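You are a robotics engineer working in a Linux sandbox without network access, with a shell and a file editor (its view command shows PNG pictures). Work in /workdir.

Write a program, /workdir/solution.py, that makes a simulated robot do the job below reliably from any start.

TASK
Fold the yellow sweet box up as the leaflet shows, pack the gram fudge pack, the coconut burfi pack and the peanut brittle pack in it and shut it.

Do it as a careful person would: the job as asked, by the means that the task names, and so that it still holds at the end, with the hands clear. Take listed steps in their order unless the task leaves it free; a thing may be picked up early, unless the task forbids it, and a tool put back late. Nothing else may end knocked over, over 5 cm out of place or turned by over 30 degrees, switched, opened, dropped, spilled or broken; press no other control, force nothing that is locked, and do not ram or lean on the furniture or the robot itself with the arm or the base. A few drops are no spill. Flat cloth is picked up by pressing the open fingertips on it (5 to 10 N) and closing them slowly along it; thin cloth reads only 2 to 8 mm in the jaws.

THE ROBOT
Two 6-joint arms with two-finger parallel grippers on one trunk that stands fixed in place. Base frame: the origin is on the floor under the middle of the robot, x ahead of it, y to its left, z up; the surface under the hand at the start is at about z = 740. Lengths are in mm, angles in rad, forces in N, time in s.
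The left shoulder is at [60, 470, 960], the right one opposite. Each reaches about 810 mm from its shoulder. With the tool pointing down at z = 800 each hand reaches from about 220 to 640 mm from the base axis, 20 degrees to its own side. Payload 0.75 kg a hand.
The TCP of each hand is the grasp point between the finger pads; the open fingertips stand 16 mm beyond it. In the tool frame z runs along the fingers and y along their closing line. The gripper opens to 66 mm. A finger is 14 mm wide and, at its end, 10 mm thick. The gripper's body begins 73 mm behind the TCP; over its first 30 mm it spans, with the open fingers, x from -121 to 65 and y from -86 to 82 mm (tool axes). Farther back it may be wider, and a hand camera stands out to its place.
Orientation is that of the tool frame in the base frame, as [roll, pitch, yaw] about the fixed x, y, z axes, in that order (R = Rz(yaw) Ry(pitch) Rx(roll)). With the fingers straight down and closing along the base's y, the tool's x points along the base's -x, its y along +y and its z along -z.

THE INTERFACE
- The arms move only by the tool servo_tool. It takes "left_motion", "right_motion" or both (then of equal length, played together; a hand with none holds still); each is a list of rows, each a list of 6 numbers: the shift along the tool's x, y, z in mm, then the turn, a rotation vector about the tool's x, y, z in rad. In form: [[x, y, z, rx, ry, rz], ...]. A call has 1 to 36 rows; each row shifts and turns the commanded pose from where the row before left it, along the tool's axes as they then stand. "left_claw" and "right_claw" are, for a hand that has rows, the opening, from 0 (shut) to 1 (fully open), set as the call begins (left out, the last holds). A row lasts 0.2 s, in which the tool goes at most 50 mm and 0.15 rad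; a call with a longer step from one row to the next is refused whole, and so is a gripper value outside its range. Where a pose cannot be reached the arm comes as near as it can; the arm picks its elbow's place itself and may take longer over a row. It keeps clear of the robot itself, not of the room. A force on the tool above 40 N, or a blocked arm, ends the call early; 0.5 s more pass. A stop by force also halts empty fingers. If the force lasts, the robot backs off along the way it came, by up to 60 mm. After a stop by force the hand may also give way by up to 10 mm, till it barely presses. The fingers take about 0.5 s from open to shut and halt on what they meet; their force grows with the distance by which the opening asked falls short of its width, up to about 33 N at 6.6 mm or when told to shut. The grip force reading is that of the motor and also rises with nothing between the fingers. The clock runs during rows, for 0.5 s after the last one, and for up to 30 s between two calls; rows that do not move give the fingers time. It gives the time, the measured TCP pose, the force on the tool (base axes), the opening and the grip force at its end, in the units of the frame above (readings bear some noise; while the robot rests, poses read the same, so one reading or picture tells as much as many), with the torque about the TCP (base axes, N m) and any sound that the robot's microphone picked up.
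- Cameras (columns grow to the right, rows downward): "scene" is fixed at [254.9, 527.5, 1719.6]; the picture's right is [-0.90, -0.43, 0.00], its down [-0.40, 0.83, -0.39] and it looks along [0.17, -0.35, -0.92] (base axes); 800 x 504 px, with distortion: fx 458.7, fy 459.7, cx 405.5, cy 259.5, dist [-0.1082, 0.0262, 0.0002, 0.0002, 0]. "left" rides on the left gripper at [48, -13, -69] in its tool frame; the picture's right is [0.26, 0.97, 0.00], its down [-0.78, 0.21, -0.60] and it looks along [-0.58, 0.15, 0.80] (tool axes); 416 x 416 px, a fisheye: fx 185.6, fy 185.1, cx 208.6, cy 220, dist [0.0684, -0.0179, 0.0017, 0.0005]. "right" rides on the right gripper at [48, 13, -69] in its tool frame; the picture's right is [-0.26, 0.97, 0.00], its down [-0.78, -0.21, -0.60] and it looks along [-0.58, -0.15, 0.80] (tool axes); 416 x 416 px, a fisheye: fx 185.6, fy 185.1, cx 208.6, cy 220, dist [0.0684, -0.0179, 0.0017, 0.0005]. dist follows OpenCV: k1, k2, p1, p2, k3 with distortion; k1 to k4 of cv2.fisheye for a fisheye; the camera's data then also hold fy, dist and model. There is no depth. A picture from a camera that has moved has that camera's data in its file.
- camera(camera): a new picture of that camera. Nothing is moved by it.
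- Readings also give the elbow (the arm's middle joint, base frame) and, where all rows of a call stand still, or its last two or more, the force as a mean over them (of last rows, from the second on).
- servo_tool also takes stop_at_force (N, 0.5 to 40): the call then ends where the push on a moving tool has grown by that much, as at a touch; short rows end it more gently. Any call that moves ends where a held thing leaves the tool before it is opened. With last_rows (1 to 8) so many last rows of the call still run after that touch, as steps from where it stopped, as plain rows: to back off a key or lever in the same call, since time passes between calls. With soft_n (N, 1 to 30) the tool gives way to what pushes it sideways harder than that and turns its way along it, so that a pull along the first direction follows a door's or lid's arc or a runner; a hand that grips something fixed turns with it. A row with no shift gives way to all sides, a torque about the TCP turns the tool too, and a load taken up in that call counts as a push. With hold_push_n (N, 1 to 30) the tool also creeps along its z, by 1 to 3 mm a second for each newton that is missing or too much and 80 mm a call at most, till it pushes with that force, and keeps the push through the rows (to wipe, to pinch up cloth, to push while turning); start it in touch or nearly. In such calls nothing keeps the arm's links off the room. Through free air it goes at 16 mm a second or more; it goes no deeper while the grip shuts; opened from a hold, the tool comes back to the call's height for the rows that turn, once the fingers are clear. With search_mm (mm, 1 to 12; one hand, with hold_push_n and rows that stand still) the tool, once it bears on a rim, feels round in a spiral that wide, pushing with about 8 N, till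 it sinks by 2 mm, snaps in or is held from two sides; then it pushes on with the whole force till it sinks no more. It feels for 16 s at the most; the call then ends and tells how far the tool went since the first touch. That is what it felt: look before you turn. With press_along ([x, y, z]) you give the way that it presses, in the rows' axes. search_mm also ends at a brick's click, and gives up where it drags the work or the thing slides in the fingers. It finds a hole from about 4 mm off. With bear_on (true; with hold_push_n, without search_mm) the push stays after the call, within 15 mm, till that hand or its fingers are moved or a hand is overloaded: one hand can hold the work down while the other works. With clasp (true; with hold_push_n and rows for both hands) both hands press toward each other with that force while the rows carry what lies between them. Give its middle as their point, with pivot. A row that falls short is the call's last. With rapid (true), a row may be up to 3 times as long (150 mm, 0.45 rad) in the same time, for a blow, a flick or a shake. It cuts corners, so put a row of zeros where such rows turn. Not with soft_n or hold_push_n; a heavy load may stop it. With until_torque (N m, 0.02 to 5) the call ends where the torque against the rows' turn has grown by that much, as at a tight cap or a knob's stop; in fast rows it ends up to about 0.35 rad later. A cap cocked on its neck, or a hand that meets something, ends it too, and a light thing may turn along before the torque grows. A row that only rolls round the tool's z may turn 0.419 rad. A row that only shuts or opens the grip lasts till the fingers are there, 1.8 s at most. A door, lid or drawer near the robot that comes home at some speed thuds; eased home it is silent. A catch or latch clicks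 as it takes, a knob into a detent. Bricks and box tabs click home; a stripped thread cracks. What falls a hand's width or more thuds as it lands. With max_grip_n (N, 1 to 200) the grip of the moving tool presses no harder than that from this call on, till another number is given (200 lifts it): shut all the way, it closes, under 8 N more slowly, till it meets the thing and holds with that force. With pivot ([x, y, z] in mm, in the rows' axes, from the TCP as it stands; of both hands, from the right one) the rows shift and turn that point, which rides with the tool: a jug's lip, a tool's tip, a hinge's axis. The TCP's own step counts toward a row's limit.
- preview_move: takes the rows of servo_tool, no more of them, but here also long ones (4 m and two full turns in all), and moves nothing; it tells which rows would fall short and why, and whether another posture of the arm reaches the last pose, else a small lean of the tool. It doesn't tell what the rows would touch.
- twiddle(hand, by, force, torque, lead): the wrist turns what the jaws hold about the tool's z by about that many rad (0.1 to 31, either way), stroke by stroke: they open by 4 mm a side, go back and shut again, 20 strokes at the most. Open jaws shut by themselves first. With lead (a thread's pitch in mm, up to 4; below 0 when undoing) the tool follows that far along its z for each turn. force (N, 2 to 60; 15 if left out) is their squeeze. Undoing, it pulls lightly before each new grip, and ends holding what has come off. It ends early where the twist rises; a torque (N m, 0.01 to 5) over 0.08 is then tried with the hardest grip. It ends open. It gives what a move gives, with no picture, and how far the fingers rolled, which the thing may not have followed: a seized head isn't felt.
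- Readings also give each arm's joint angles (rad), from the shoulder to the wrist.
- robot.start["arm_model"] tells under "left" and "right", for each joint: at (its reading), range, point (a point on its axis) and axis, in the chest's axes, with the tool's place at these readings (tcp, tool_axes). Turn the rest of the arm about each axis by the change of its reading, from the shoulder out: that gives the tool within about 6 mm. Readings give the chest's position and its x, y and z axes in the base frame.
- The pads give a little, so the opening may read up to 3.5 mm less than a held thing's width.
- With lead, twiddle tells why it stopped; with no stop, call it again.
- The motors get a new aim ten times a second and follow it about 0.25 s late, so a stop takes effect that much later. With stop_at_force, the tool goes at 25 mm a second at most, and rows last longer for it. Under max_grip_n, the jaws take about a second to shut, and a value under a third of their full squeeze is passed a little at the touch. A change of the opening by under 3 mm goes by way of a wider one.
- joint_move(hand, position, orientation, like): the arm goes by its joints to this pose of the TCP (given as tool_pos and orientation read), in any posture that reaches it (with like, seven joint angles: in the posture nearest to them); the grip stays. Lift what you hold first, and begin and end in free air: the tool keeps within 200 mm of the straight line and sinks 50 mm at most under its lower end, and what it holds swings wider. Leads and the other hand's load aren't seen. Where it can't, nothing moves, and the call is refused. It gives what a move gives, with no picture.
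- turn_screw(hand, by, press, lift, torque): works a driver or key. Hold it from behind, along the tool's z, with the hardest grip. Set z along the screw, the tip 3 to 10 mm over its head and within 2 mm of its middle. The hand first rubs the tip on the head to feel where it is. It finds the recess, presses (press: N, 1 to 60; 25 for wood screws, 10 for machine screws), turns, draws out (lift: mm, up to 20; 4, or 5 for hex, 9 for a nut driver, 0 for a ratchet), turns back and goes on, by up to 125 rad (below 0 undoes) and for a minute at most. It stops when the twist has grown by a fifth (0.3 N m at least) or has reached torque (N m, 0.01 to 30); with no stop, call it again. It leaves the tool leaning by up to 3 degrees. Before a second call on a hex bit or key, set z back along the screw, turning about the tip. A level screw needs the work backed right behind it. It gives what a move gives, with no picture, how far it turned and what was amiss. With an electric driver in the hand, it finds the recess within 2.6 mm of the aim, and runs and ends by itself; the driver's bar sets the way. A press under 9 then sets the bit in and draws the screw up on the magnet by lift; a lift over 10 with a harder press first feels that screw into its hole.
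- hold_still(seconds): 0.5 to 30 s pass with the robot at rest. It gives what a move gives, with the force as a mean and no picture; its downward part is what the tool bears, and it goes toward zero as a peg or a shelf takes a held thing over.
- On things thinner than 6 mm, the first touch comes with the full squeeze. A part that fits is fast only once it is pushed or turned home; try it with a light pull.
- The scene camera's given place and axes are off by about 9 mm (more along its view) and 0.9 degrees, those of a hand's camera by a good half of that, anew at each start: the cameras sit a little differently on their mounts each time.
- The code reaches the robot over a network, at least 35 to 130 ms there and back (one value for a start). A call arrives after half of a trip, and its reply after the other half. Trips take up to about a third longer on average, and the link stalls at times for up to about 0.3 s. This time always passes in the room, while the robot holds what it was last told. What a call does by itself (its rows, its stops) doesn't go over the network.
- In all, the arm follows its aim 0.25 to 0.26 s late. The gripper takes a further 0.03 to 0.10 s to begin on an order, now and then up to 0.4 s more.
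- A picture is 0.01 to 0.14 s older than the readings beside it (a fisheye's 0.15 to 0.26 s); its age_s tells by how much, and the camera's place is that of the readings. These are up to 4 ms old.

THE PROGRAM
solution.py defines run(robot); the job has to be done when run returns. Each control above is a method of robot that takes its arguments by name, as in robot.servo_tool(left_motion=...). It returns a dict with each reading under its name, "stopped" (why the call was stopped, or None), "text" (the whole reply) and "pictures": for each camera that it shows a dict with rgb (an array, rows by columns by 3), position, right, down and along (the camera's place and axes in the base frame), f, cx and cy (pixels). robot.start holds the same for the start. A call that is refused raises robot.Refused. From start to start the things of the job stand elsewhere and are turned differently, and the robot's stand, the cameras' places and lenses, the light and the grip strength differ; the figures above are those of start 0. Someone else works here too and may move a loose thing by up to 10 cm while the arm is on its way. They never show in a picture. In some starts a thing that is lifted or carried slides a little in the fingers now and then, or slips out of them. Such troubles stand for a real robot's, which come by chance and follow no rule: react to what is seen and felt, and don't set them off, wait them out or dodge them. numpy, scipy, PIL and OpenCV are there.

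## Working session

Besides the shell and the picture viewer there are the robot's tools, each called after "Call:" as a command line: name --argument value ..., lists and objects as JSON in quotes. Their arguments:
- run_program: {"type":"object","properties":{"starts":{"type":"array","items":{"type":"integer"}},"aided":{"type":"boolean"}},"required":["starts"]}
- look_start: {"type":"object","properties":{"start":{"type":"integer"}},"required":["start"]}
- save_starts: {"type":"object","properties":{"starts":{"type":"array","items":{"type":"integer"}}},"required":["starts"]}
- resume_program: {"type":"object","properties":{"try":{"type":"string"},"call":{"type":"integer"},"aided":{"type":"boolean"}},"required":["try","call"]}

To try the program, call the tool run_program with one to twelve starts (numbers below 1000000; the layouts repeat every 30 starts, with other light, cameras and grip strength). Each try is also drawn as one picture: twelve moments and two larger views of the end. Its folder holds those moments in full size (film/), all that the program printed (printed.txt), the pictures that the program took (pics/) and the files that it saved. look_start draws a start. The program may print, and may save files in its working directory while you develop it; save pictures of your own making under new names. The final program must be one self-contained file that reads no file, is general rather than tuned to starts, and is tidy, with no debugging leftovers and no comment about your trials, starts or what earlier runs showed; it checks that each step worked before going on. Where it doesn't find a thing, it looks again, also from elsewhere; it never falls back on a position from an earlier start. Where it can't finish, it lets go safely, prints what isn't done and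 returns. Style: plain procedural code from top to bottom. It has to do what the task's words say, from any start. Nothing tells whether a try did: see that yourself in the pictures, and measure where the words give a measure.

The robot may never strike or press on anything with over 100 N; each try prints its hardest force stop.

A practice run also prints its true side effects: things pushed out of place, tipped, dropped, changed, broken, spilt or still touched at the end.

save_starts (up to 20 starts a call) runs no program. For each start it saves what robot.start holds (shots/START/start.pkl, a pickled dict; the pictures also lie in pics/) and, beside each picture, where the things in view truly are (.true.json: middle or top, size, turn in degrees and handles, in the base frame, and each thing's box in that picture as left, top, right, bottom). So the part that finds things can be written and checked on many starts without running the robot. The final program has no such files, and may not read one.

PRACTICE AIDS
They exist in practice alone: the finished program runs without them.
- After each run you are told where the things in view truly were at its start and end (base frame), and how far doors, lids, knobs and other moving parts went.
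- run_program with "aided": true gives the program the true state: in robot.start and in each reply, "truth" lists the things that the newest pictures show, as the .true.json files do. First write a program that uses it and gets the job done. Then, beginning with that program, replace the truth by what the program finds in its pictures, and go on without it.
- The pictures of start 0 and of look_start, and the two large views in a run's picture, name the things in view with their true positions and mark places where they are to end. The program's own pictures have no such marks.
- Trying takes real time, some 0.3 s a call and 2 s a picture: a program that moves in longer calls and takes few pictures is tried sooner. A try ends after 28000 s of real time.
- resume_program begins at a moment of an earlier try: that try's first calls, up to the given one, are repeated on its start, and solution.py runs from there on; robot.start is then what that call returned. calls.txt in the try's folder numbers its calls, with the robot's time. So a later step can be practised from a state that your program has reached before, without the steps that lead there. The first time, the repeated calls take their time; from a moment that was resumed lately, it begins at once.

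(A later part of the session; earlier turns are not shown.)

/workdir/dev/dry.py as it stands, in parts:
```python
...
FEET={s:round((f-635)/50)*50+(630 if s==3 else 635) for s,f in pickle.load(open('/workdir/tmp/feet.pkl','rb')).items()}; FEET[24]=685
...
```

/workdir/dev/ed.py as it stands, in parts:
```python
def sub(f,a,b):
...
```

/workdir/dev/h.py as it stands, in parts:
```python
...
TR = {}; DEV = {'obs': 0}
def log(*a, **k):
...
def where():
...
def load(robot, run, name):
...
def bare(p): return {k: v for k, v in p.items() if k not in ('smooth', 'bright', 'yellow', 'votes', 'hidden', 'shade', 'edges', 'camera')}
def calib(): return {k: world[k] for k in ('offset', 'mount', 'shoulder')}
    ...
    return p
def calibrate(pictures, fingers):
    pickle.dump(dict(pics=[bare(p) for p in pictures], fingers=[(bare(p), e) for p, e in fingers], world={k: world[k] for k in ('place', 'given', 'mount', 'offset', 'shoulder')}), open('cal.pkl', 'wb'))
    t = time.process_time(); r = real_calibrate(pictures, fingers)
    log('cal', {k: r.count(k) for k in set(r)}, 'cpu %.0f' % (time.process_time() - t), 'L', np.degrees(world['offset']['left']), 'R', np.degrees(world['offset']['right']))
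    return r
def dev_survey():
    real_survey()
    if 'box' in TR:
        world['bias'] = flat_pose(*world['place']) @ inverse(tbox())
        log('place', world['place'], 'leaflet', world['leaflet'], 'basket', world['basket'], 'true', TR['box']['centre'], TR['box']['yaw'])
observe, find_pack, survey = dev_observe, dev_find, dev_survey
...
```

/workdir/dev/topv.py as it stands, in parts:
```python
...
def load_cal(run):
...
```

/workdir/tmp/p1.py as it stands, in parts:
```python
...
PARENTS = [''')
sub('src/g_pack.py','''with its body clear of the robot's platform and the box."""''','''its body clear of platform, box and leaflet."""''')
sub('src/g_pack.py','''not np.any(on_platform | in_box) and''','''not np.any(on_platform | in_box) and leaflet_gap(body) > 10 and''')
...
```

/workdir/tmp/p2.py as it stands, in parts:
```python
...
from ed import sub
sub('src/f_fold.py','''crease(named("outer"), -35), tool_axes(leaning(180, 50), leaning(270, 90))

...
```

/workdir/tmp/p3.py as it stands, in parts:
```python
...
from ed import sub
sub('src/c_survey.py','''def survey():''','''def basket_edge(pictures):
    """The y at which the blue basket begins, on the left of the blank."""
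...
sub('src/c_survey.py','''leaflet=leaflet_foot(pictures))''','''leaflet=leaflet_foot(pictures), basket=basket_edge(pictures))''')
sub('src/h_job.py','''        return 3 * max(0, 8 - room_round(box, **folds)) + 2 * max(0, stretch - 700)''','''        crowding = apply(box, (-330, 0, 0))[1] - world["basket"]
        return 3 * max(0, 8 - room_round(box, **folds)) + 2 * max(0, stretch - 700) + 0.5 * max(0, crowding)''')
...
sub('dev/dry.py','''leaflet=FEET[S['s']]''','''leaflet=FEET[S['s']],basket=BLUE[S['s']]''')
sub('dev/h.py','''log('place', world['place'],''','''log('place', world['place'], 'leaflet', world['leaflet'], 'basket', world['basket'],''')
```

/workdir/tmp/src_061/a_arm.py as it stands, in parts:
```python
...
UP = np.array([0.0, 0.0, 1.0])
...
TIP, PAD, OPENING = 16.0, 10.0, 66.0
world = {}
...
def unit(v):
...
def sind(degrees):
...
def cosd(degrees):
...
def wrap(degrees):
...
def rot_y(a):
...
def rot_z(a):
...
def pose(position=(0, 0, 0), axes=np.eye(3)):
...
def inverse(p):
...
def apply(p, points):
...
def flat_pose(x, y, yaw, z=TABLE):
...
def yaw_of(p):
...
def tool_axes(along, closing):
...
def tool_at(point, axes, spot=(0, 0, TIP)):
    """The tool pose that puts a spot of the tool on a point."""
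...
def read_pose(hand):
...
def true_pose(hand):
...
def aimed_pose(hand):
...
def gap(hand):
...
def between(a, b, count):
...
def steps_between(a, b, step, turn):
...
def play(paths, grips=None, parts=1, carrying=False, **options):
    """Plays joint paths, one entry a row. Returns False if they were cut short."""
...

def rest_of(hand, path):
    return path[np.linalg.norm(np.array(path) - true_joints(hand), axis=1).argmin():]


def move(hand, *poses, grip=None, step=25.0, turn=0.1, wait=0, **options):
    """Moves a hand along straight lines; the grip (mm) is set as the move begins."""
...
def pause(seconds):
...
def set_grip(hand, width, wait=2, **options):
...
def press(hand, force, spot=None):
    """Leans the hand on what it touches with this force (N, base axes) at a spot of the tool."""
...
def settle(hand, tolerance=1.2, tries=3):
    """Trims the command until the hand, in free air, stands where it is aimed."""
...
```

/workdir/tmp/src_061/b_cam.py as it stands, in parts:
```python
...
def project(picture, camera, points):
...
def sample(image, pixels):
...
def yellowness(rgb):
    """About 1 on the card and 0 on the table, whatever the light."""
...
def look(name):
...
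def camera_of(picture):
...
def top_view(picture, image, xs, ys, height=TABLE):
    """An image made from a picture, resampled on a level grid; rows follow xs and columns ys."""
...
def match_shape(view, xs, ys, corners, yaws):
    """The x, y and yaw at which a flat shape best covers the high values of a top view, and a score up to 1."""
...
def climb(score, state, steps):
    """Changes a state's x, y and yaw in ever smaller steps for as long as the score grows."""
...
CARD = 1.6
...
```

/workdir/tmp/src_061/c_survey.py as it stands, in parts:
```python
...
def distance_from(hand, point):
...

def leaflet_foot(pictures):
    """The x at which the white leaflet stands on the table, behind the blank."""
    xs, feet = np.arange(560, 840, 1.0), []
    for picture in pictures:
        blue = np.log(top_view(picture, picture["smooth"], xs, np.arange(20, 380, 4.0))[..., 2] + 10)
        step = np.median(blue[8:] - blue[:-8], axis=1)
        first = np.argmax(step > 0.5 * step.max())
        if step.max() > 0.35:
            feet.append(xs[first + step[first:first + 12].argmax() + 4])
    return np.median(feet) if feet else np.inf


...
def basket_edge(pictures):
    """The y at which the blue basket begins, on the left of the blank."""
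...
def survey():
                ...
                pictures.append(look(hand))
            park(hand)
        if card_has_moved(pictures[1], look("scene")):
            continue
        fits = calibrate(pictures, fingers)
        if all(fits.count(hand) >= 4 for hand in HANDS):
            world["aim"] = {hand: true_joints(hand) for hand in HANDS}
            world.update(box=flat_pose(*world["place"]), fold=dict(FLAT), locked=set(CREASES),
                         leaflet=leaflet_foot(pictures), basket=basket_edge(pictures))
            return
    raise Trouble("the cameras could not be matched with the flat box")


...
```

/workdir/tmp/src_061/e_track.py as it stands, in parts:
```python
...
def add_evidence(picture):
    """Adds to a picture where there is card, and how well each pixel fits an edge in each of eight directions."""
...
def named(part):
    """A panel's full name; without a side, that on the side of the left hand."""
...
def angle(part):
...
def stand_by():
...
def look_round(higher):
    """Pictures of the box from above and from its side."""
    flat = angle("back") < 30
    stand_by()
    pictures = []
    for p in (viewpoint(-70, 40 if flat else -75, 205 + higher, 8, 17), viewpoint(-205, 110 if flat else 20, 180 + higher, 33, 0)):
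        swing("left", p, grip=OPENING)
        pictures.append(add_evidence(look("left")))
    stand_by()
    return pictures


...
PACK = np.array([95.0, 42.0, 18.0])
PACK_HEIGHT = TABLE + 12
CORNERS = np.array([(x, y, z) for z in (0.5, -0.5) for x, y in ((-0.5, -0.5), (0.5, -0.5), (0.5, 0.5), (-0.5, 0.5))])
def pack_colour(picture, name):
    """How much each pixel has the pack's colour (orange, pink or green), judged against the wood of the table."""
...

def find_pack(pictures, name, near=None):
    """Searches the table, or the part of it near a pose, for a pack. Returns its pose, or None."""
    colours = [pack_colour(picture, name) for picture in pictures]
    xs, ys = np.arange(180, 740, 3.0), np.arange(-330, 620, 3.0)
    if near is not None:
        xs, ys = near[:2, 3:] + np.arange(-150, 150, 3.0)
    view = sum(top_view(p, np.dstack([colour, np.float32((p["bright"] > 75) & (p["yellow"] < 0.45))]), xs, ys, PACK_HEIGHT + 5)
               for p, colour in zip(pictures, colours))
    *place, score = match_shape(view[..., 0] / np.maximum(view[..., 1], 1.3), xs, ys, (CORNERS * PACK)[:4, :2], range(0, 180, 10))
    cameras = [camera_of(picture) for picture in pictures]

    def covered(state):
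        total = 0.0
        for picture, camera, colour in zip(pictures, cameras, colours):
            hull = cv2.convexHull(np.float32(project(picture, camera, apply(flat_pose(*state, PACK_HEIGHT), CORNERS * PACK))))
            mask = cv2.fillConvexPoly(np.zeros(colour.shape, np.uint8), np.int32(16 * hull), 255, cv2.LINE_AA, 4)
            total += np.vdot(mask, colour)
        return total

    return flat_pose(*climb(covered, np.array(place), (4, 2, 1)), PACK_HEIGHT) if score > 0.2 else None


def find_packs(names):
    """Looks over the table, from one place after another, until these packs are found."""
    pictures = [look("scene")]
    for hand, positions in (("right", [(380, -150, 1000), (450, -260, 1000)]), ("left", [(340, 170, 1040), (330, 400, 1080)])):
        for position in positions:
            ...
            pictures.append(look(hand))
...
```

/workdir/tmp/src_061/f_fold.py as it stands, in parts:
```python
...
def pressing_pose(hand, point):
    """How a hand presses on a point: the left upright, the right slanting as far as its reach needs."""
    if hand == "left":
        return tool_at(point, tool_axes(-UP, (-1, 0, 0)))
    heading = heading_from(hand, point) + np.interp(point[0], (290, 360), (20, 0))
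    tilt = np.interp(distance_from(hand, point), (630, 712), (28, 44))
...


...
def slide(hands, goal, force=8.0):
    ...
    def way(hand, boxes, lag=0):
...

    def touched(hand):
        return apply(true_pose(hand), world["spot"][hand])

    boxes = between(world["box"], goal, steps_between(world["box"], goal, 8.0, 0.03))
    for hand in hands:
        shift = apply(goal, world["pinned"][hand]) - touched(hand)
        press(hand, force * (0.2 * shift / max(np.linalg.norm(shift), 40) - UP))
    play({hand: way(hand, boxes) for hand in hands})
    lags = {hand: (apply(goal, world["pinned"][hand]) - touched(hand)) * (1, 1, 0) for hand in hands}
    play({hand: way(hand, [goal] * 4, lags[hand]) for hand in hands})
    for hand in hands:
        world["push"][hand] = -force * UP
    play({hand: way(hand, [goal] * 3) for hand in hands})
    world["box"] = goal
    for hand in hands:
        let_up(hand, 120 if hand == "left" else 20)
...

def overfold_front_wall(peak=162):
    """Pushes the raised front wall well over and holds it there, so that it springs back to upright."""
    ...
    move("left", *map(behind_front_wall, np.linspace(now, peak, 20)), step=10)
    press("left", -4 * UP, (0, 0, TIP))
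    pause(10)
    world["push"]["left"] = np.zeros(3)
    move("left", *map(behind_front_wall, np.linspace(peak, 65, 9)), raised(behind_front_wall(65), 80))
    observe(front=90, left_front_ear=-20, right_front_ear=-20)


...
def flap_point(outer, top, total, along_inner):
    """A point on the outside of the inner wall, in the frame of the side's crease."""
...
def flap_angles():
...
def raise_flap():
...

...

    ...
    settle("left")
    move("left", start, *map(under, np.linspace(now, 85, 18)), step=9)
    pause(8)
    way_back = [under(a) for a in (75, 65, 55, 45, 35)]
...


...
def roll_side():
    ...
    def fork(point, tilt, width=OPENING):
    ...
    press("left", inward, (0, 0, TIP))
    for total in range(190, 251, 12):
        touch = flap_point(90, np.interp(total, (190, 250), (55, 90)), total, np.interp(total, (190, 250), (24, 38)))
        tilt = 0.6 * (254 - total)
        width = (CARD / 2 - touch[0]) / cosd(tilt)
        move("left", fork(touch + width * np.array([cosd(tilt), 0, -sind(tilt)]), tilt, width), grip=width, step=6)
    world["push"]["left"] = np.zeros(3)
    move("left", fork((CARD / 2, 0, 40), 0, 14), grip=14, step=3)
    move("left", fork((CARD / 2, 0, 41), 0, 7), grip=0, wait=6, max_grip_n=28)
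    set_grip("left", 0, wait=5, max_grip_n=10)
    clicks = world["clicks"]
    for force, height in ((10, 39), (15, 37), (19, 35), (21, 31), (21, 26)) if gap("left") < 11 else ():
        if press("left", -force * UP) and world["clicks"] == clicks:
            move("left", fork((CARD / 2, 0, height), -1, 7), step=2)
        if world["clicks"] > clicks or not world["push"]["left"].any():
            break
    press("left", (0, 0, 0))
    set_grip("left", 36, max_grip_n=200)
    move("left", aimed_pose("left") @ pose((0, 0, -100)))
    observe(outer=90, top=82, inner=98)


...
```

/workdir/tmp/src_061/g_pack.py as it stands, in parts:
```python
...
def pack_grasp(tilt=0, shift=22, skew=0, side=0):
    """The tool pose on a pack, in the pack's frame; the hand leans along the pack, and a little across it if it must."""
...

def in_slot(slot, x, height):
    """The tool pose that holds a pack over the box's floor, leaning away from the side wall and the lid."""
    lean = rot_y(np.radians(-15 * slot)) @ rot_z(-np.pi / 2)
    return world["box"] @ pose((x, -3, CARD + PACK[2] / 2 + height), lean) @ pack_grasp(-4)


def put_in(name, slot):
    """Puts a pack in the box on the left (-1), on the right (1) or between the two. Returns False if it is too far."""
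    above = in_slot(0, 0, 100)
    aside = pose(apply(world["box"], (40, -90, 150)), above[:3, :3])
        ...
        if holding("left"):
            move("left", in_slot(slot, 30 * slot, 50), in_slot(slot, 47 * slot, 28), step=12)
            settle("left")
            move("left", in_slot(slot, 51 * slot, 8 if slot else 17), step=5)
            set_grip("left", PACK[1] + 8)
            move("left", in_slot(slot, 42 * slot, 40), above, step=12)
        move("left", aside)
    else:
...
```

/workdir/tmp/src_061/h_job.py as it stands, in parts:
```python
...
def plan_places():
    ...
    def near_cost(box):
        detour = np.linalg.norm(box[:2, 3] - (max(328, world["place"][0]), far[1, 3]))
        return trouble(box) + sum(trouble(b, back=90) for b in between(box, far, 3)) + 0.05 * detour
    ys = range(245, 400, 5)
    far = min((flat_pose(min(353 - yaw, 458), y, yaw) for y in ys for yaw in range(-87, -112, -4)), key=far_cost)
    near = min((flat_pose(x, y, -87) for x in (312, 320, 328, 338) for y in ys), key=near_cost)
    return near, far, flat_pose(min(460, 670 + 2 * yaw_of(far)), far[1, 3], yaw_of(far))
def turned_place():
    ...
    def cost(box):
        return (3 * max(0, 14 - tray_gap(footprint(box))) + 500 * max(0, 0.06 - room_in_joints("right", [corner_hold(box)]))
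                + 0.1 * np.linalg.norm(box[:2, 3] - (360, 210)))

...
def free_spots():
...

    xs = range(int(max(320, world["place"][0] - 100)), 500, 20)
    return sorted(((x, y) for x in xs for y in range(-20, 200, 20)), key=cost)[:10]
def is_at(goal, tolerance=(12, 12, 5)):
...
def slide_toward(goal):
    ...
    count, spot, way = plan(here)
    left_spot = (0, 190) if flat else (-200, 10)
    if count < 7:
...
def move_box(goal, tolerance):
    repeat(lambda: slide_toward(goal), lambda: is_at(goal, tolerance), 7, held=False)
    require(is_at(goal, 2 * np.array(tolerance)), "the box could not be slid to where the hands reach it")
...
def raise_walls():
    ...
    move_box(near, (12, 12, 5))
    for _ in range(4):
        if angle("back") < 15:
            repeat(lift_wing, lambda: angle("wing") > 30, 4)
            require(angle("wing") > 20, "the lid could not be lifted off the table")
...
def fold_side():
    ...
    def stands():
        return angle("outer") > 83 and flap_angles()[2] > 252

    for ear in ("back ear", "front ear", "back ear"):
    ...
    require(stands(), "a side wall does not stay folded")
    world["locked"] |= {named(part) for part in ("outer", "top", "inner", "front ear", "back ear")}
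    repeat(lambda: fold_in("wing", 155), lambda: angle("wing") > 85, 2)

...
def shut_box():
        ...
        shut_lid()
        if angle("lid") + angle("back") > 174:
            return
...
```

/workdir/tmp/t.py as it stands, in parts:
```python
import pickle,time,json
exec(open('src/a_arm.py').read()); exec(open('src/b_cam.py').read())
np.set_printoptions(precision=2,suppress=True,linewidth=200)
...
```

View /workdir/tmp/v.png

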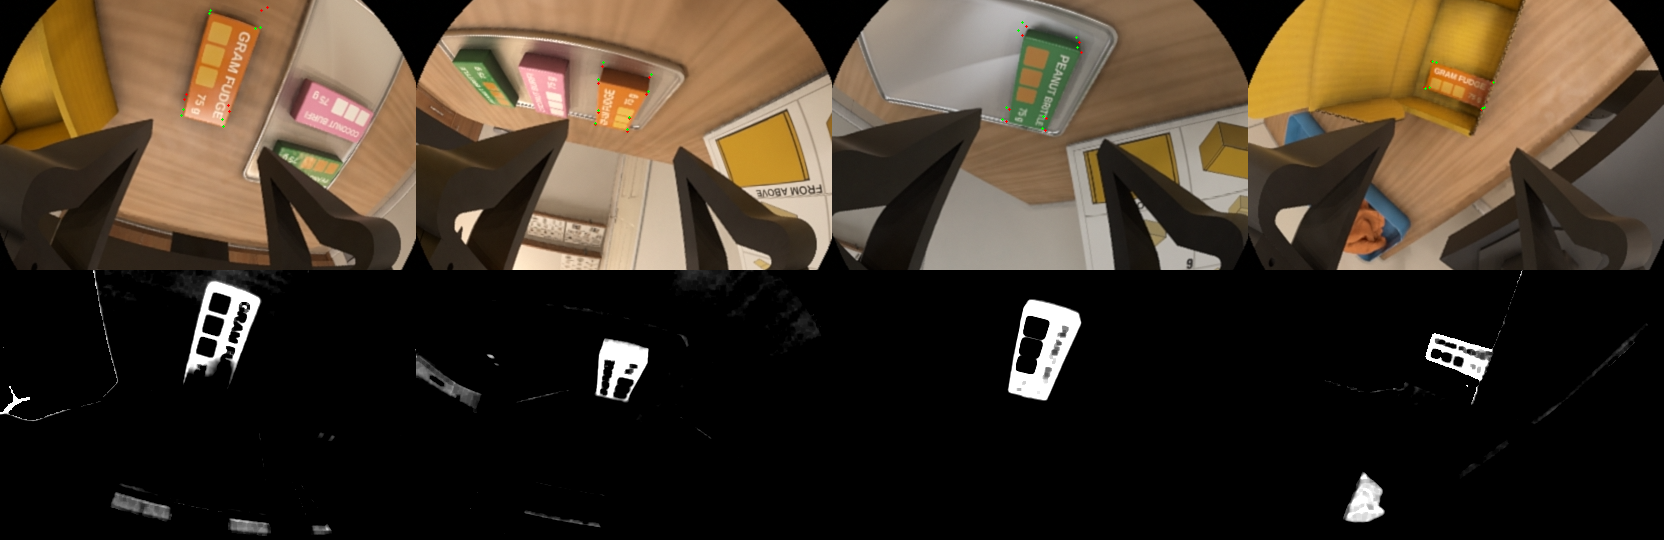

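```bash
cd /workdir && cat dev/ed.py && python3 - <<'E'
exec(open('dev/ed.py').read())
sub('src/e_track.py','''    def covered(state):
        total = 0.0
        for picture, camera, colour in zip(pictures, cameras, colours):
            hull = cv2.convexHull(np.float32(project(picture, camera, apply(flat_pose(*state, PACK_HEIGHT), CORNERS * PACK))))
            mask = cv2.fillConvexPoly(np.zeros(colour.shape, np.uint8), np.int32(16 * hull), 255, cv2.LINE_AA, 4)
            total += np.vdot(mask, colour)
        return total

    return flat_pose(*climb(covered, np.array(place), (4, 2, 1)), PACK_HEIGHT) if score > 0.2 else None
''','''    def fit(state, on_outline=0.0):
        """How much of the colour the pack's outline encloses, and how sharply the colour ends there."""
        corners, total = apply(flat_pose(*state, PACK_HEIGHT), CORNERS * PACK), 0.0
        for picture, camera, colour in zip(pictures, cameras, colours):
            hull = cv2.convexHull(np.float32(project(picture, camera, corners)))[:, 0]
            mask = cv2.fillConvexPoly(np.zeros(colour.shape, np.uint8), np.int32(16 * hull), 255, cv2.LINE_AA, 4)
            total += np.vdot(mask, colour) / 255
            for a, b in zip(hull, np.roll(hull, -1, 0)):
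                line, out = np.linspace(a, b, 20), 2 * unit(b - a)[::-1] * (1, -1)
                fall = sample(colour, line - out) - sample(colour, line + out)
                total += on_outline * np.linalg.norm(b - a) * fall.mean()
        return total

    if score < 0.2:
        return None
    rough = climb(fit, np.array(place), (4, 2))
    lengthwise = [rough + shift * np.array([cosd(rough[2]), sind(rough[2]), 0]) for shift in range(-24, 25, 2)]
    return flat_pose(*climb(lambda s: fit(s, 6), max(lengthwise, key=lambda s: fit(s, 6)), (2, 1)), PACK_HEIGHT)
''')
E
cat > dev/pkall.py <<'E'
import sys,os; exec(open('/workdir/dev/off.py').read())
from multiprocessing import Pool
def one(f):
    o=pickle.load(open(f,'rb')); world.update(o['cal'])
    if o['truth'] is None or o['bias'] is None or o['found'] is None: return
    if o.get('box') is not None: world.update(box=o['box'],fold=o['fold'])
    for p in o['pics']:
        rgb=cv2.GaussianBlur(p['rgb'].astype(np.float32),(0,0),0.7); p.update(smooth=rgb,bright=rgb.max(-1),yellow=yellowness(rgb))
    t=o['truth']; T=o['bias']@flat_pose(*t['centre'][:2],t['yaw'],t['centre'][2])
    g=find_pack(o['pics'],o['name'],o['near'])
    if g is None: return f,len(o['pics']),np.full(3,99.),np.zeros(3)
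    e=lambda q:np.r_[(inverse(T)@q)[:2,3],wrap(2*(yaw_of(q)-yaw_of(T)))/2]
    return f,len(o['pics']),e(g),e(o['found'])
if __name__=='__main__':
    cv2.setNumThreads(1)
    fs=sorted(sum((glob.glob('/workdir/runs/%s_start*/pk_*.pkl'%r) for r in sys.argv[1:]),[]))
    R=[r for r in Pool(os.cpu_count()).map(one,fs) if r]
    for n in (1,2,3):
        S=[r for r in R if min(r[1],3)==n]
        print(n,len(S),'new rms',np.sqrt(np.mean([r[2]**2 for r in S],0)),'old',np.sqrt(np.mean([r[3]**2 for r in S],0)))
    for r in R:
        if np.abs(r[2]).max()>4.5: print(r[0][14:],r[1],r[2],r[3])
E
nproc; time python3 dev/pkall.py 060 061
```

```text
def sub(f,a,b):
    f='/workdir/'+f; s=open(f).read(); assert s.count(a)==1,(f,a,s.count(a)); open(f,'w').write(s.replace(a,b))
2
1 37 new rms [1.64 1.66 0.6 ] old [3.48 1.73 0.76]
2 18 new rms [1.42 1.32 1.  ] old [1.36 0.91 0.98]
3 38 new rms [1.24 2.16 0.36] old [1.34 2.24 0.62]
061_start25/pk_04.pkl 1 [-7.78 -0.4   0.46] [-6.78 -0.33  0.46]
real	0m11.883s
user	0m19.901s
sys	0m1.356s
```

```bash
cd /workdir && python3 - <<'E'
exec(open('dev/ed.py').read())
# ---- arm: realign
sub('src/a_arm.py','''def rest_of(hand, path):''','''def realign():
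    """A stop between two calls goes unreported. It shows in that the free left hand misses its aim, or the right is slack."""
    if np.linalg.norm((true_pose("left") - aimed_pose("left"))[:3, 3]) > 9:
        world["command"]["left"] = true_pose("left") @ inverse(aimed_pose("left")) @ world["command"]["left"]
    if world["push"]["right"][2] < -8 and world["reply"]["right_ft_force"][2] < 5:
        world["command"]["right"] = read_pose("right")
        play({"right": [world["aim"]["right"]]}, parts=6)


def rest_of(hand, path):''')
sub('src/e_track.py','''        pictures.append(add_evidence(look("left")))
    stand_by()
''','''        pictures.append(add_evidence(look("left")))
    stand_by()
    realign()
''')
# ---- slide
sub('src/f_fold.py','''    """How a hand presses on a point: the left upright, the right slanting as far as its reach needs."""
    if hand == "left":
        return tool_at(point, tool_axes(-UP, (-1, 0, 0)))
''','''    """How a hand presses on a point: the right slanting as far as its reach needs, the left upright.

    Near its shoulder the left arm is stiff and aims a little higher."""
    if hand == "left":
        return tool_at(point + 0.025 * max(0, 340 - distance_from(hand, point)) * UP, tool_axes(-UP, (-1, 0, 0)))
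''')
sub('src/f_fold.py','''    def touched(hand):
        return apply(true_pose(hand), world["spot"][hand])

    boxes = between(world["box"], goal, steps_between(world["box"], goal, 8.0, 0.03))
    for hand in hands:
        shift = apply(goal, world["pinned"][hand]) - touched(hand)
        press(hand, force * (0.2 * shift / max(np.linalg.norm(shift), 40) - UP))
    play({hand: way(hand, boxes) for hand in hands})
    lags = {hand: (apply(goal, world["pinned"][hand]) - touched(hand)) * (1, 1, 0) for hand in hands}
    play({hand: way(hand, [goal] * 4, lags[hand]) for hand in hands})
    for hand in hands:
        world["push"][hand] = -force * UP
    play({hand: way(hand, [goal] * 3) for hand in hands})
    world["box"] = goal
''','''    def way_left(hand, box):
        return (apply(box, world["pinned"][hand]) - apply(true_pose(hand), world["spot"][hand])) * (1, 1, 0)

    boxes = between(world["box"], goal, steps_between(world["box"], goal, 8.0, 0.03))
    for hand in hands:
        press(hand, force * (0.2 * way_left(hand, goal) / max(np.linalg.norm(way_left(hand, goal)), 40) - UP))
    if play({hand: way(hand, boxes) for hand in hands}):
        play({hand: way(hand, [goal] * 4, np.clip(way_left(hand, goal), -12, 12)) for hand in hands})
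        for hand in hands:
            world["push"][hand] = -force * UP
        play({hand: way(hand, [goal] * 3) for hand in hands})
    world["box"] = min(boxes, key=lambda box: np.linalg.norm(way_left("left", box)))
''')
sub('src/h_job.py','left_spot = (0, 190) if flat else (-200, 10)','left_spot = (0, 190) if flat else (-225, 40)')
sub('src/h_job.py','lambda: is_at(goal, tolerance), 7, held=False)','lambda: is_at(goal, tolerance), 9, held=False)')
# ---- front wall
sub('src/f_fold.py','def overfold_front_wall(peak=162):','def overfold_front_wall(peak=149):')
sub('src/f_fold.py','''    press("left", -4 * UP, (0, 0, TIP))
    pause(10)
    world["push"]["left"] = np.zeros(3)
    move("left", *map(behind_front_wall, np.linspace(peak, 65, 9))''','''    press("left", -14 * UP, (0, 0, TIP))
    pause(10)
    press("left", (0, 0, 0))
    move("left", *map(behind_front_wall, np.linspace(peak, 65, 9))''')
# ---- raise_flap
sub('src/f_fold.py','''    move("left", start, *map(under, np.linspace(now, 85, 18)), step=9)
''','''    move("left", start, step=9)
    for first in (now + 5, now + 18):
        if move("left", *map(under, np.linspace(first, 85, 17)), step=9):
            break
''')
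# ---- roll
sub('src/f_fold.py','''    for total in range(190, 251, 12):
        touch = flap_point(90, np.interp(total, (190, 250), (55, 90)), total, np.interp(total, (190, 250), (24, 38)))
        tilt = 0.6 * (254 - total)
''','''    for top, total, along_inner, tilt in ((55, 190, 24, 38), (62, 202, 27, 31), (69, 214, 30, 24), (76, 226, 33, 17),
                                          (83, 238, 38, 10), (90, 246, 48, 3)):
        touch = flap_point(90, top, total, along_inner)
''')
sub('src/f_fold.py','''    move("left", fork((CARD / 2, 0, 40), 0, 14), grip=14, step=3)
    move("left", fork((CARD / 2, 0, 41), 0, 7), grip=0, wait=6, max_grip_n=28)
    set_grip("left", 0, wait=5, max_grip_n=10)
    clicks = world["clicks"]
    for force, height in ((10, 39), (15, 37), (19, 35), (21, 31), (21, 26)) if gap("left") < 11 else ():
        if press("left", -force * UP) and world["clicks"] == clicks:
            move("left", fork((CARD / 2, 0, height), -1, 7), step=2)
''','''    clicks = world["clicks"]
    for height in (26, 19):
        move("left", fork((CARD / 2, 0, height), 0, 20), grip=20, step=3, max_grip_n=200)
        move("left", fork((CARD / 2, 0, height + 1), 0, 7), grip=0, step=3, wait=5, max_grip_n=28)
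        if gap("left") < 11:
            break
    set_grip("left", 0, wait=5, max_grip_n=10)
    for force, deeper in ((10, 1), (15, 3), (19, 5), (21, 8), (21, 12)) if gap("left") < 11 else ():
        if press("left", -force * UP) and world["clicks"] == clicks:
            move("left", fork((CARD / 2, 0, height - deeper), -1, 7), step=2)
''')
sub('src/h_job.py','''        return angle("outer") > 83 and flap_angles()[2] > 252
''','''        return angle("outer") > 80
''')
sub('src/h_job.py','''    world["locked"] |= {named(part) for part in ("outer", "top", "inner", "front ear", "back ear")}
''','''    for name in map(named, ("outer", "top", "inner", "front ear", "back ear")):
        world["fold"][name] = 90.0
        world["locked"].add(name)
''')
sub('src/h_job.py','angle("lid") + angle("back") > 174','angle("lid") + angle("back") > 177')
# ---- table edge
sub('src/c_survey.py','''def leaflet_foot(pictures):''','''def table_edge(pictures):
    """The x at which the wooden table begins."""
    xs, ys = np.arange(210, 420, 2.0), np.arange(-100, 560, 6.0)
    red, _, blue = np.moveaxis([top_view(picture, picture["smooth"], xs, ys) for picture in pictures], -1, 0)
    wood = np.sum((red > 60) & (red > 1.25 * blue), axis=(0, 2)) / (np.sum(red > 60, axis=(0, 2)) + 1)
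    return xs[np.argmax(wood > 0.8 * np.median(wood[xs > 340]))]


def leaflet_foot(pictures):''')
sub('src/c_survey.py','''                         leaflet=leaflet_foot(pictures), basket=basket_edge(pictures))''','''                         edge=table_edge(pictures), leaflet=leaflet_foot(pictures), basket=basket_edge(pictures))''')
sub('src/h_job.py','''(max(328, world["place"][0]), far[1, 3]))''','''(max(328, world["edge"] + 40), far[1, 3]))''')
sub('src/h_job.py','''    far = min((flat_pose(min(353 - yaw, 458), y, yaw) for y in ys for yaw in range(-87, -112, -4)), key=far_cost)
''','''    far = min((flat_pose(min(max(353 - yaw, world["edge"] + 158), 458), y, yaw)
               for y in ys for yaw in range(-87, -112, -4)), key=far_cost)
''')
sub('src/h_job.py','''                + 0.1 * np.linalg.norm(box[:2, 3] - (360, 210)))''','''                + max(0, world["edge"] + 55 - box[0, 3]) + 0.1 * np.linalg.norm(box[:2, 3] - (360, 210)))''')
sub('src/h_job.py','''int(max(320, world["place"][0] - 100))''','''int(max(320, world["edge"] + 60))''')
sub('dev/h.py',"'leaflet', world['leaflet'],","'edge', world['edge'], 'leaflet', world['leaflet'],")
E
cat > tmp/te.py <<'E'
exec(open('/workdir/dev/topv.py').read().split("if __name__")[0])
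for s in (0,3,8,10,16,18,21,25):
    pics=load_cal(f'061_start{s}'); print(s,table_edge(pics),world['leaflet']-485)
E
python3 tmp/te.py; cat dev/dryall; sed -n 1,200p dev/dry2.py 2>/dev/null | head -5; ls dev
```

```text
0 210.0 201.5
3 210.0 145.0
8 226.0 250.0
10 210.0 151.0
16 294.0 301.0
18 250.0 308.0
21 210.0 150.0
25 210.0 197.0
#!/bin/bash
cd /workdir; export OMP_NUM_THREADS=1 OPENBLAS_NUM_THREADS=1
python3 dev/dry.py ${1:-$(seq -s, 1 15)} $3 > tmp/d1.txt 2>&1 &  python3 dev/dry.py ${2:-$(seq -s, 16 29)} $3 > tmp/d2.txt 2>&1; wait
cat tmp/d1.txt tmp/d2.txt | grep -vFf tmp/d0.txt | sed 's/c(360 210 65) c(400 340 -65)//; s/rows [0-9]* obs [0-9]*//' | cut -c1-250
blue.py
blue2.py
dry.py
dry_old.py
dryall
e1.py
e10.py
e11.py
e12.py
e13.py
e14.py
e15.py
e16.py
e17.py
e18.py
e19.py
e2.py
e20.py
e21.py
e22.py
e23.py
e24.py
e25.py
e3.py
e4.py
e5.py
e6.py
e60.py
e7.py
e8.py
e9.py
ed.py
h.py
h_old.py
leaf.py
leaf2.py
lib0.py
lib1.py
mont.py
off.py
p0.py
pk.py
pkall.py
rmap.py
rolls.py
tk.py
tops.py
topv.py
vis0.py
```

```bash
cd /workdir && cat > tmp/te.py <<'E'
exec(open('/workdir/dev/topv.py').read().split("if __name__")[0])
for s in (0,3,8,10,16,18,21,25):
    pics=load_cal(f'061_start{s}')
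    xs, ys = np.arange(190, 380, 2.0), np.arange(-100, 560, 6.0)
    rgb=np.array([top_view(picture, picture["smooth"], xs, ys) for picture in pics])
    seen=(rgb[...,0]>60)&(yellowness(rgb)<0.3)
    w=np.log((rgb[...,0]+10)/(rgb[...,2]+10))
    prof=(w*seen).sum((0,2))/(seen.sum((0,2))+20)
    step=prof[4:]-prof[:-4]
    print(s,world['leaflet']-485,xs[step.argmax()+2],step.max().round(2),(prof[::8]*100).astype(int))
E
python3 tmp/te.py
```

```text
0 201.5 196.0 0.26 [22 54 47 46 46 47 47 46 46 48 51 45]
3 145.0 364.0 0.04 [55 51 45 43 43 43 44 44 45 45 44 46]
8 250.0 244.0 0.16 [23 24 27 31 53 52 54 53 56 51 48 46]
10 151.0 356.0 0.02 [62 59 49 47 48 46 46 46 47 48 48 51]
16 301.0 294.0 0.14 [12 14 15 15 16 17 18 36 37 38 37 39]
18 308.0 294.0 0.05 [23 24 25 26 27 28 30 33 36 37 39 42]
21 150.0 374.0 0.08 [59 57 53 51 51 52 56 55 56 56 53 47]
25 197.0 194.0 0.17 [47 59 52 52 52 52 51 50 51 53 49 41]
```

```bash
cd /workdir && cat > tmp/te.py <<'E'
exec(open('/workdir/dev/topv.py').read().split("if __name__")[0])
for s in (0,3,8,10,16,18,21,25):
    pics=load_cal(f'061_start{s}')
    xs, ys = np.arange(222, 380, 2.0), np.arange(-100, 560, 6.0)
    rgb=np.array([top_view(picture, picture["smooth"], xs, ys) for picture in pics])
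    seen=(rgb[...,0]>60)&(yellowness(rgb)<0.3)
    w=np.where(seen,np.log((rgb[...,0]+10)/(rgb[...,2]+10)),np.nan)
    step=np.nanmedian((w[:,5:]-w[:,:-5]).transpose(1,0,2).reshape(len(xs)-5,-1),1)
    print(s,world['leaflet']-485,xs[step.argmax()+3],step.max().round(3),(step[::4]*100).astype(int))
E
python3 tmp/te.py
```

```text
0 201.5 328.0 0.023 [ 0  0  1  0  0  0  0  0  0  0  0  0  0  1  0  0 -2  0 -1]
3 145.0 364.0 0.024 [ 0  0  1  0  1  0  0  0  0  0  0  0  0  0  1 -1  0  2  0]
8 250.0 246.0 0.212 [ 0  2 19  6  0  0  0  1  0  0  0  1  0 -1 -1  1  0  1 -1]
10 151.0 354.0 0.024 [ 0  0  0  0  0  0  1  0  1 -1  0  1  0  1  0  0  2  0  0]
16 301.0 296.0 0.159 [ 0  0  0  0  0  0  0  0 11 13  1  0 -1  1  0  0  1  0  0]
18 308.0 296.0 0.068 [0 0 0 0 0 0 0 0 3 1 3 1 0 0 1 0 0 2 0]
21 150.0 370.0 0.026 [-1 -1  1  0  0  0  0  1  0  0  0  0  0  0  0  0 -3  0  2]
25 197.0 292.0 0.021 [ 0  0  0  0  0  0  0  0  2  0  1 -1  0  0 -1 -3 -3  0  0]
```

```bash
cd /workdir && python3 - <<'E'
exec(open('dev/ed.py').read())
s=open('src/c_survey.py').read()
a=s.index('def table_edge'); b=s.index('def leaflet_foot')
s=s[:a]+'''def table_edge(pictures):
    """The x at which the wooden table begins, or 0 if it reaches up to the robot."""
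    xs = np.arange(222, 380, 2.0)
    rgb = np.hstack([top_view(picture, picture["smooth"], xs, np.arange(-100, 560, 6.0)) for picture in pictures])
    brown = np.ma.masked_where((rgb[..., 0] < 60) | (yellowness(rgb) > 0.3), np.log((rgb[..., 0] + 10) / (rgb[..., 2] + 10)))
    step = np.ma.median(brown[5:] - brown[:-5], axis=1).filled(0)
    return xs[step.argmax() + 4] if step.max() > 0.04 else 0.0


'''+s[b:]
open('src/c_survey.py','w').write(s)
sub('src/h_job.py','''    for _ in range(4):
        move_box(far, (10 if angle("front") < 30 else 25, 14, 7))
''','''    for onward in (0, 0, 12, 12, 20):
        move_box(pose((min(onward, 464 - far[0, 3]), 0, 0)) @ far, (10 if angle("front") < 30 else 25, 14, 7))
''')

# ---- pack fit shared with the look at the held pack
s=open('src/e_track.py').read()
a=s.index('def find_pack('); b=s.index('def find_packs')
s=s[:a]+'''def pack_fit(pictures, colours, pack, on_outline=6.0):
    """How much of its colour a pack's outline encloses, and how sharply the colour ends there."""
    total = 0.0
    for picture, colour in zip(pictures, colours):
        hull = cv2.convexHull(np.float32(project(picture, camera_of(picture), apply(pack, CORNERS * PACK))))[:, 0]
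        mask = cv2.fillConvexPoly(np.zeros(colour.shape, np.uint8), np.int32(16 * hull), 255, cv2.LINE_AA, 4)
        total += np.vdot(mask, colour) / 255
        for a, b in zip(hull, np.roll(hull, -1, 0)):
            line, out = np.linspace(a, b, 20), 2 * unit(b - a)[::-1] * (1, -1)
            total += on_outline * np.linalg.norm(b - a) * (sample(colour, line - out) - sample(colour, line + out)).mean()
    return total


def lengthwise_shift(pictures, colours, pack):
    """How far along its length the pack lies from where it is thought to be."""
    shifts = sorted(range(-24, 25, 2), key=abs)
    return max(shifts, key=lambda shift: pack_fit(pictures, colours, pack @ pose((shift, 0, 0))))


def find_pack(pictures, name, near=None):
    """Searches the table, or the part of it near a pose, for a pack. Returns its pose, or None."""
    colours = [pack_colour(picture, name) for picture in pictures]
    xs, ys = np.arange(180, 740, 3.0), np.arange(-330, 620, 3.0)
    if near is not None:
        xs, ys = near[:2, 3:] + np.arange(-150, 150, 3.0)
    view = sum(top_view(p, np.dstack([colour, np.float32((p["bright"] > 75) & (p["yellow"] < 0.45))]), xs, ys, PACK_HEIGHT + 5)
               for p, colour in zip(pictures, colours))
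    *place, score = match_shape(view[..., 0] / np.maximum(view[..., 1], 1.3), xs, ys, (CORNERS * PACK)[:4, :2], range(0, 180, 10))
    if score < 0.2:
        return None
    place = climb(lambda s: pack_fit(pictures, colours, flat_pose(*s, PACK_HEIGHT), 0), np.array(place), (4, 2))
    place[:2] += lengthwise_shift(pictures, colours, flat_pose(*place, PACK_HEIGHT)) * np.array([cosd(place[2]), sind(place[2])])
    return flat_pose(*climb(lambda s: pack_fit(pictures, colours, flat_pose(*s, PACK_HEIGHT)), place, (2, 1)), PACK_HEIGHT)


'''+s[b:]
open('src/e_track.py','w').write(s)

sub('src/g_pack.py','''def in_slot(slot, x, height):
    """The tool pose that holds a pack over the box's floor, leaning away from the side wall and the lid."""
    lean = rot_y(np.radians(-15 * slot)) @ rot_z(-np.pi / 2)
    return world["box"] @ pose((x, -3, CARD + PACK[2] / 2 + height), lean) @ pack_grasp(-4)
''','''def in_slot(slot, x, y, height):
    """The tool pose that holds a pack over the box's floor, leaning away from the side wall and the lid."""
    lean = rot_y(np.radians(-15 * slot)) @ rot_z(-np.pi / 2)
    return world["box"] @ pose((x, y, CARD + PACK[2] / 2 + height), lean) @ pack_grasp(-4)


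def lower_pack(name, slot):
    """Looks how the pack sits in the jaws and sets it down, with room left for the tuck flap at the front wall."""
    picture = look("left")
    y = np.clip(lengthwise_shift([picture], [pack_colour(picture, name)], true_pose("left") @ inverse(pack_grasp())), -18, 14)
    move("left", in_slot(0, 0, y, 85))
    settle("left")
    move("left", in_slot(slot, 30 * slot, y, 50), in_slot(slot, 47 * slot, y + 3, 28), step=12)
    settle("left")
    move("left", in_slot(slot, 51 * slot, y + 4, 8 if slot else 17), step=5)
    set_grip("left", PACK[1] + 8)
    move("left", in_slot(slot, 42 * slot, y, 40), in_slot(0, 0, -3, 100), step=12)
''')
sub('src/g_pack.py','above = in_slot(0, 0, 100)','above = in_slot(0, 0, -3, 100)')
sub('src/g_pack.py','''            move("left", in_slot(slot, 30 * slot, 50), in_slot(slot, 47 * slot, 28), step=12)
            settle("left")
            move("left", in_slot(slot, 51 * slot, 8 if slot else 17), step=5)
            set_grip("left", PACK[1] + 8)
            move("left", in_slot(slot, 42 * slot, 40), above, step=12)
''','''            lower_pack(name, slot)
''')
sub('dev/h.py','''def calibrate(pictures, fingers):''','''real_shift = lengthwise_shift
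def lengthwise_shift(pictures, colours, pack):
    s = real_shift(pictures, colours, pack)
    if pack[2, 3] > 800:
        DEV['held'] = DEV.get('held', 0) + 1
        t = [(np.linalg.norm(v['centre'] - pack[:3, 3]), k) for k, v in TR.items() if k.endswith(' pack')]
        true = apply(inverse(pack) @ world['bias'], TR[min(t)[1]]['centre']) if t and 'bias' in world else None
        log('  held c%d' % world['robot'].n, s, 'true', true)
        pickle.dump(dict(pics=[bare(q) for q in pictures], pack=pack, cal=calib(), true=true, s=s), open('held_%02d.pkl' % DEV['held'], 'wb'))
    return s
def calibrate(pictures, fingers):''')
E
python3 - <<'E'
exec(open('/workdir/dev/topv.py').read().split("if __name__")[0])
print([table_edge(load_cal(f'061_start{s}')) for s in (0,3,8,10,16,18,21,25)])
E
python3 dev/pkall.py 061; sed -n 1,200p dev/dry.py
```

```text
[0.0, 0.0, np.float64(248.0), 0.0, np.float64(298.0), np.float64(298.0), 0.0, 0.0]
1 37 new rms [1.64 1.66 0.6 ] old [3.48 1.73 0.76]
2 18 new rms [1.42 1.32 1.  ] old [1.36 0.91 0.98]
3 26 new rms [1.25 2.06 0.35] old [1.38 2.03 0.58]
061_start25/pk_04.pkl 1 [-7.78 -0.4   0.46] [-6.78 -0.33  0.46]
"""kinematic dry run over the layouts: dry.py [starts]"""
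import sys, pickle, traceback, glob, collections, numpy as np
src=''.join(open(f).read() for f in sorted(glob.glob('/workdir/src/[a-y]_*.py')))
G={'__name__':'dry'}; exec(compile(src,'solution.py','exec'),G)
globals().update({k:v for k,v in G.items() if k!='__name__'})
L=pickle.load(open('/workdir/tmp/layouts.pkl','rb'))
w0,_,_=pickle.load(open('/workdir/runs/010_start0/ck_cal.pkl','rb'))
FEET={s:round((f-635)/50)*50+(630 if s==3 else 635) for s,f in pickle.load(open('/workdir/tmp/feet.pkl','rb')).items()}; FEET[24]=685
BLUE=pickle.load(open('/workdir/tmp/blue.pkl','rb'))
SKIP=('run','<module>','<lambda>','repeat','move','fold_box','<dictcomp>')
def where(): return '>'.join([f.name for f in traceback.extract_stack() if f.filename=='solution.py' and f.name not in SKIP][-3:])
def grid(x,y,z): return np.array(np.meshgrid(x,y,z)).reshape(3,-1).T
OPEN={}; REP=collections.defaultdict(dict); S={}
def body(hand):
    sy=-13 if hand=='left' else 13
    return {'rail':grid([-20,20],np.linspace(-86,86,9),[-103,-73]),'fish':grid([40,65],[sy-20,sy,sy+20],[-105,-70]),'d405':grid([-121,-105,-90,-75,-60,-40],[-25,0,25],[-130,-100,-75]),'finger':np.array([(x,y*(OPEN[hand]/2+5+0.3*(16-z)),z) for x in (-7,7) for y in (-1,1) for z in (16,-10,-40)]),'motor':grid([-30,30],[-35,35],[-230,-200,-160,-120])}
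DIST=[cv2.distanceTransform(np.uint8(CHART!=i),cv2.DIST_L2,3) for i in range(len(NAMES))]
def panel_dist(P,poses):
    best=(999,None)
    for i,T in enumerate(poses):
        Q=apply(inverse(T),P); ij=np.clip(Q[:,:2]+350.5,0,699).astype(int)
        best=min(best,(np.hypot(DIST[i][ij[:,0],ij[:,1]],Q[:,2]).min(),NAMES[i]))
    return best
def parts_of(h,q):
    p,el,wr=arm_points(h,q); parts={n:apply(p,v) for n,v in body(h).items()}
    parts['forearm']=np.array([el+(wr-el)*t+d for t in np.linspace(0,1,9) for d in 30*np.vstack([np.eye(3),-np.eye(3)])])
    return parts
def play(paths,grips=None,parts=1,carrying=False,**k):
    OPEN.update(grips or {}); wh=where()
    poses=panel_poses(world['box'],[world['fold'][n] for n in CREASES])
    for h,path in paths.items():
        S['rows']+=len(path)
        for i in list(range(0,len(path),2))+[len(path)-1]:
            q=path[i]; o=[x for x in HANDS if x!=h][0]
            O=np.vstack(list(parts_of(o,paths[o][min(i,len(paths[o])-1)] if o in paths else world['aim'][o]).values()))
            for n,P in parts_of(h,q).items():
                on=np.any([np.all(np.abs(apply(inverse(k),P)[:,:2])<(60,35),1) for k in S['packs'].values()],0) if n!='finger' or 'take' not in wh else 0
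                z=(P[:,2]-np.where(P[:,0]<190,833,740+22*on)).min()
                oo=np.linalg.norm(P[:,None]-O,axis=2).min(); checks=[(n+'/other',oo,25),(n+'/leaflet',leaflet_gap(np.vstack([P[P[:,1]<480],[0,0,740]])),15),(n+'/bluetray',np.min(np.where(P[:,1]>BLUE[S['s']],P[:,2]-790,99)),10)]
                if n!='finger' or wh.endswith('swing'):
                    d,pn=panel_dist(P,poses); checks+=[(n+'/ground',z,12)]+[(n+'/'+pn,d,10)]*('slide' not in wh and 'carry' not in wh)
                for key,val,lim in checks:
                    if val<lim: r=REP[h[0],wh,key]; r[S['s']]=min(r.get(S['s'],99),round(float(val)))
        q=np.array(path); room=min((q-JOINT_LOW).min(),(JOINT_HIGH-q).min())
        if room<0.03: r=REP[h[0],wh,'room']; r[S['s']]=min(r.get(S['s'],99),round(100*room))
        world['aim'][h]=path[-1]
    return True
def press(hand,force,spot=None):
    world['push'][hand]=np.asarray(force,float)
    if spot is not None: world['spot'][hand]=np.asarray(spot,float)
def observe(**expected):
    worked={named(k.replace('_',' ')):a for k,a in expected.items()}
    if 'overfold_back' in where(): worked['back']=89
    if where().endswith('seat_side'): world['clicks']+=1
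    if where().endswith('lift_front_wall'): world['box']=pose((15,0,0))@world['box']@pose(axes=rot_z(np.radians(-3)))
    if len(sys.argv)>2 and sys.argv[2]=='n':
        if where().endswith('fold_in') and facing()>0 and 'left front ear' in worked: worked.update(back=79,front=84)
        if where().endswith('carry_box') and facing()>0: worked.update({'left wing':80,'right wing':80,'back':89})
    world['fold'].update(worked); S['obs']+=1; S['seq'].append(where().split('>')[-1]+('(%.0f %.0f %.0f)'%(*world['box'][:2,3],yaw_of(world['box'])) if 'slide' in where() or 'carry' in where() else ''))
    return G['look_round'](0)
def survey():
    world['place']=np.array(L[S['s']]['box']); world.update(box=flat_pose(*world['place']),fold=dict.fromkeys(CREASES,0.0),locked=set(CREASES),leaflet=FEET[S['s']],basket=BLUE[S['s']])
    swing("left", downward("left", (370, 380, 1070)))
    play({hand: swing_path(hand, downward(hand, PARK[hand])) for hand in HANDS})
    for hand, count in (("left", 8), ("right", 6)):
        for p in survey_poses(hand, count): swing(hand, p)
        park(hand)
def find_pack(pictures,name,near=None): return S['packs'][name]
def wrap_fn(name,after):
    f=G[name]
    def g(*a,**k):
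        r=f(*a,**k); after(r,*a); return r
    G[name]=g
def put(r,name,slot):
    if r: S['packs'][name]=world['box']@flat_pose(50*slot,0,90,10)
def brought(r,name,spot): S['packs'][name]=world['packs'][name]; S['seq'].append('b(%.0f %.0f)'%tuple(world['packs'][name][:2,3]))
wrap_fn('put_in',put); wrap_fn('bring_nearer',brought)
nop=lambda *a,**k:0
G.update(play=play,observe=observe,survey=survey,settle=nop,press=press,pause=nop,look=nop,add_evidence=nop,holding=lambda h:True,true_pose=aimed_pose,true_joints=lambda h:world['aim'][h],gap=lambda h:2,find_pack=find_pack)
for s in (map(int,sys.argv[1].split(',')) if len(sys.argv)>1 and sys.argv[1]!='all' else L):
    l=L[s]; world.clear(); world.update(mount=w0['mount'],shoulder=l['shoulder'],offset={h:np.zeros(6) for h in HANDS},trim={h:np.zeros(6) for h in HANDS},push={h:np.zeros(3) for h in HANDS},spot={h:np.zeros(3) for h in HANDS},aim=dict(l['q']),pinned={},clicks=0)
    S.update(s=s,rows=0,obs=0,seq=[],packs={n:flat_pose(*p,PACK_HEIGHT) for n,p in l['packs'].items()}); OPEN.update(left=66,right=66)
    try:
        fold_box(); pack_box(); shut_box(); clear_hands(); res='ok'
    except Trouble as e:
        res='TROUBLE %s %s'%(e,[f.name+':'+str(f.lineno) for f in traceback.extract_tb(e.__traceback__) if f.name not in SKIP])
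    print(s,res,'rows',S['rows'],'obs',S['obs'],*[x.replace('slide_toward','s').replace('carry_box','c') for x in S['seq'] if '(' in x or sys.argv[2:]==['v']],flush=True)
for k,v in REP.items(): print(*k,'min',min(v.values()),'n',len(v),[s for s in v if v[s]==min(v.values())][:4])
```

```bash
cd /workdir && python3 - <<'E'
exec(open('dev/ed.py').read())
sub('dev/dry.py',"leaflet=FEET[S['s']],","leaflet=FEET[S['s']],edge=(FEET[S['s']]-487)*(FEET[S['s']]>720),")
sub('dev/dry.py',"G.update(play=play,","G.update(realign=nop,lengthwise_shift=nop,pack_colour=nop,play=play,")
E
./b; dev/dryall 0,4,8,10,16,19,6,1 18,21,23,25,14,26,13,17
```

```text
0 ok  s(328 315 -87) s(440 315 -87)  b(320 40) b(320 40) b(320 60)
4 ok  s(328 355 -87) s(458 355 -111) s(448 355 -111)  b(320 60) b(320 60)
8 ok  s(328 255 -87) s(440 255 -87)  b(320 40) b(320 40) b(320 40)
10 ok  s(312 370 -87) s(458 370 -111) s(448 370 -111)  b(320 60) b(320 40)
16 ok  s(338 305 -87) s(456 305 -87)  b(358 40) b(358 40) b(358 40)
19 ok  s(328 255 -87) s(440 255 -87)  b(320 60) b(320 60) b(320 60)
6 ok  s(328 310 -87) s(440 310 -87)  b(320 40) b(320 60) b(320 60)
1 ok  s(332 340 -59) s(314 390 -84) s(440 335 -87) c(335 230 65) c(400 340 -65) b(320 160) b(320 160)
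l pin>set_down>swing fish/left wing min 7 n 8 [0, 4, 8, 10]
r move_box>slide_toward>slide fish/ground min 1 n 2 [0]
r hold_box>pin>set_down fish/ground min 5 n 2 [1]
l pack_box>put_in>lower_pack rail/left wing min 10 n 8 [0, 4, 8, 10]
l pack_box>put_in>lower_pack rail/right wing min 10 n 8 [0, 4, 8, 10]
r pack_box>bring_nearer>take room min 3 n 1 [4]
r bring_nearer>take>set_grip room min 3 n 1 [4]
l raise_walls>overfold_back_wall>lead_back_wall d405/bluetray min 9 n 3 [8, 16, 19]
r move_box>slide_toward>slide room min 2 n 1 [10]
r slide_toward>pin>set_down room min 0 n 2 [6]
r slide_toward>pin>set_down fish/ground min 3 n 1 [1]
18 ok  s(374 300 -78) s(338 305 -87) s(456 305 -87)  b(358 40) b(358 80) b(358 80)
21 ok  s(312 320 -106) s(312 320 -87) s(440 320 -87)  b(320 60) b(320 120)
23 ok  s(328 255 -87) s(440 255 -87)  b(320 60) b(320 60) b(320 60)
25 ok  s(328 320 -87) s(440 320 -87)  b(460 140) b(320 120)
14 ok  s(418 280 -58) s(338 255 -87) s(456 255 -87)  b(358 40) b(358 40) b(358 40)
26 ok  s(328 310 -87) s(440 310 -87)  b(320 40) b(340 60) b(360 80)
13 ok  s(328 355 -87) s(456 355 -103)  b(320 80) b(320 80)
17 ok  s(312 340 -87) s(431 340 -91) s(444 340 -91)  b(320 100) b(320 100)
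r slide_toward>pin>set_down room min 3 n 1 [18]
l raise_walls>overfold_back_wall>lead_back_wall d405/bluetray min 9 n 3 [18, 23, 14]
l pin>set_down>swing fish/left wing min 7 n 8 [18, 21, 23, 25]
l pack_box>put_in>lower_pack rail/left wing min 10 n 8 [18, 21, 23, 25]
l pack_box>put_in>lower_pack rail/right wing min 10 n 8 [18, 21, 23, 25]
r move_box>slide_toward>slide room min 0 n 3 [21]
r move_box>slide_toward>slide fish/ground min 1 n 3 [21, 25, 17]
r hold_box>pin>set_down fish/ground min 6 n 3 [17]
l pack_box>bring_nearer>take room min 2 n 1 [25]
l bring_nearer>take>set_grip room min 2 n 1 [25]
l pack_box>bring_nearer>swing finger/ground min 12 n 1 [25]
r  room min 0 n 1 [17]
```

```bash
cd /workdir && sed -i 's/(-225, 40)/(-228, 36)/' src/h_job.py && ./b && rm -rf tmp/src_064 && cp -r src tmp/src_064
```

```text
(no output)
```

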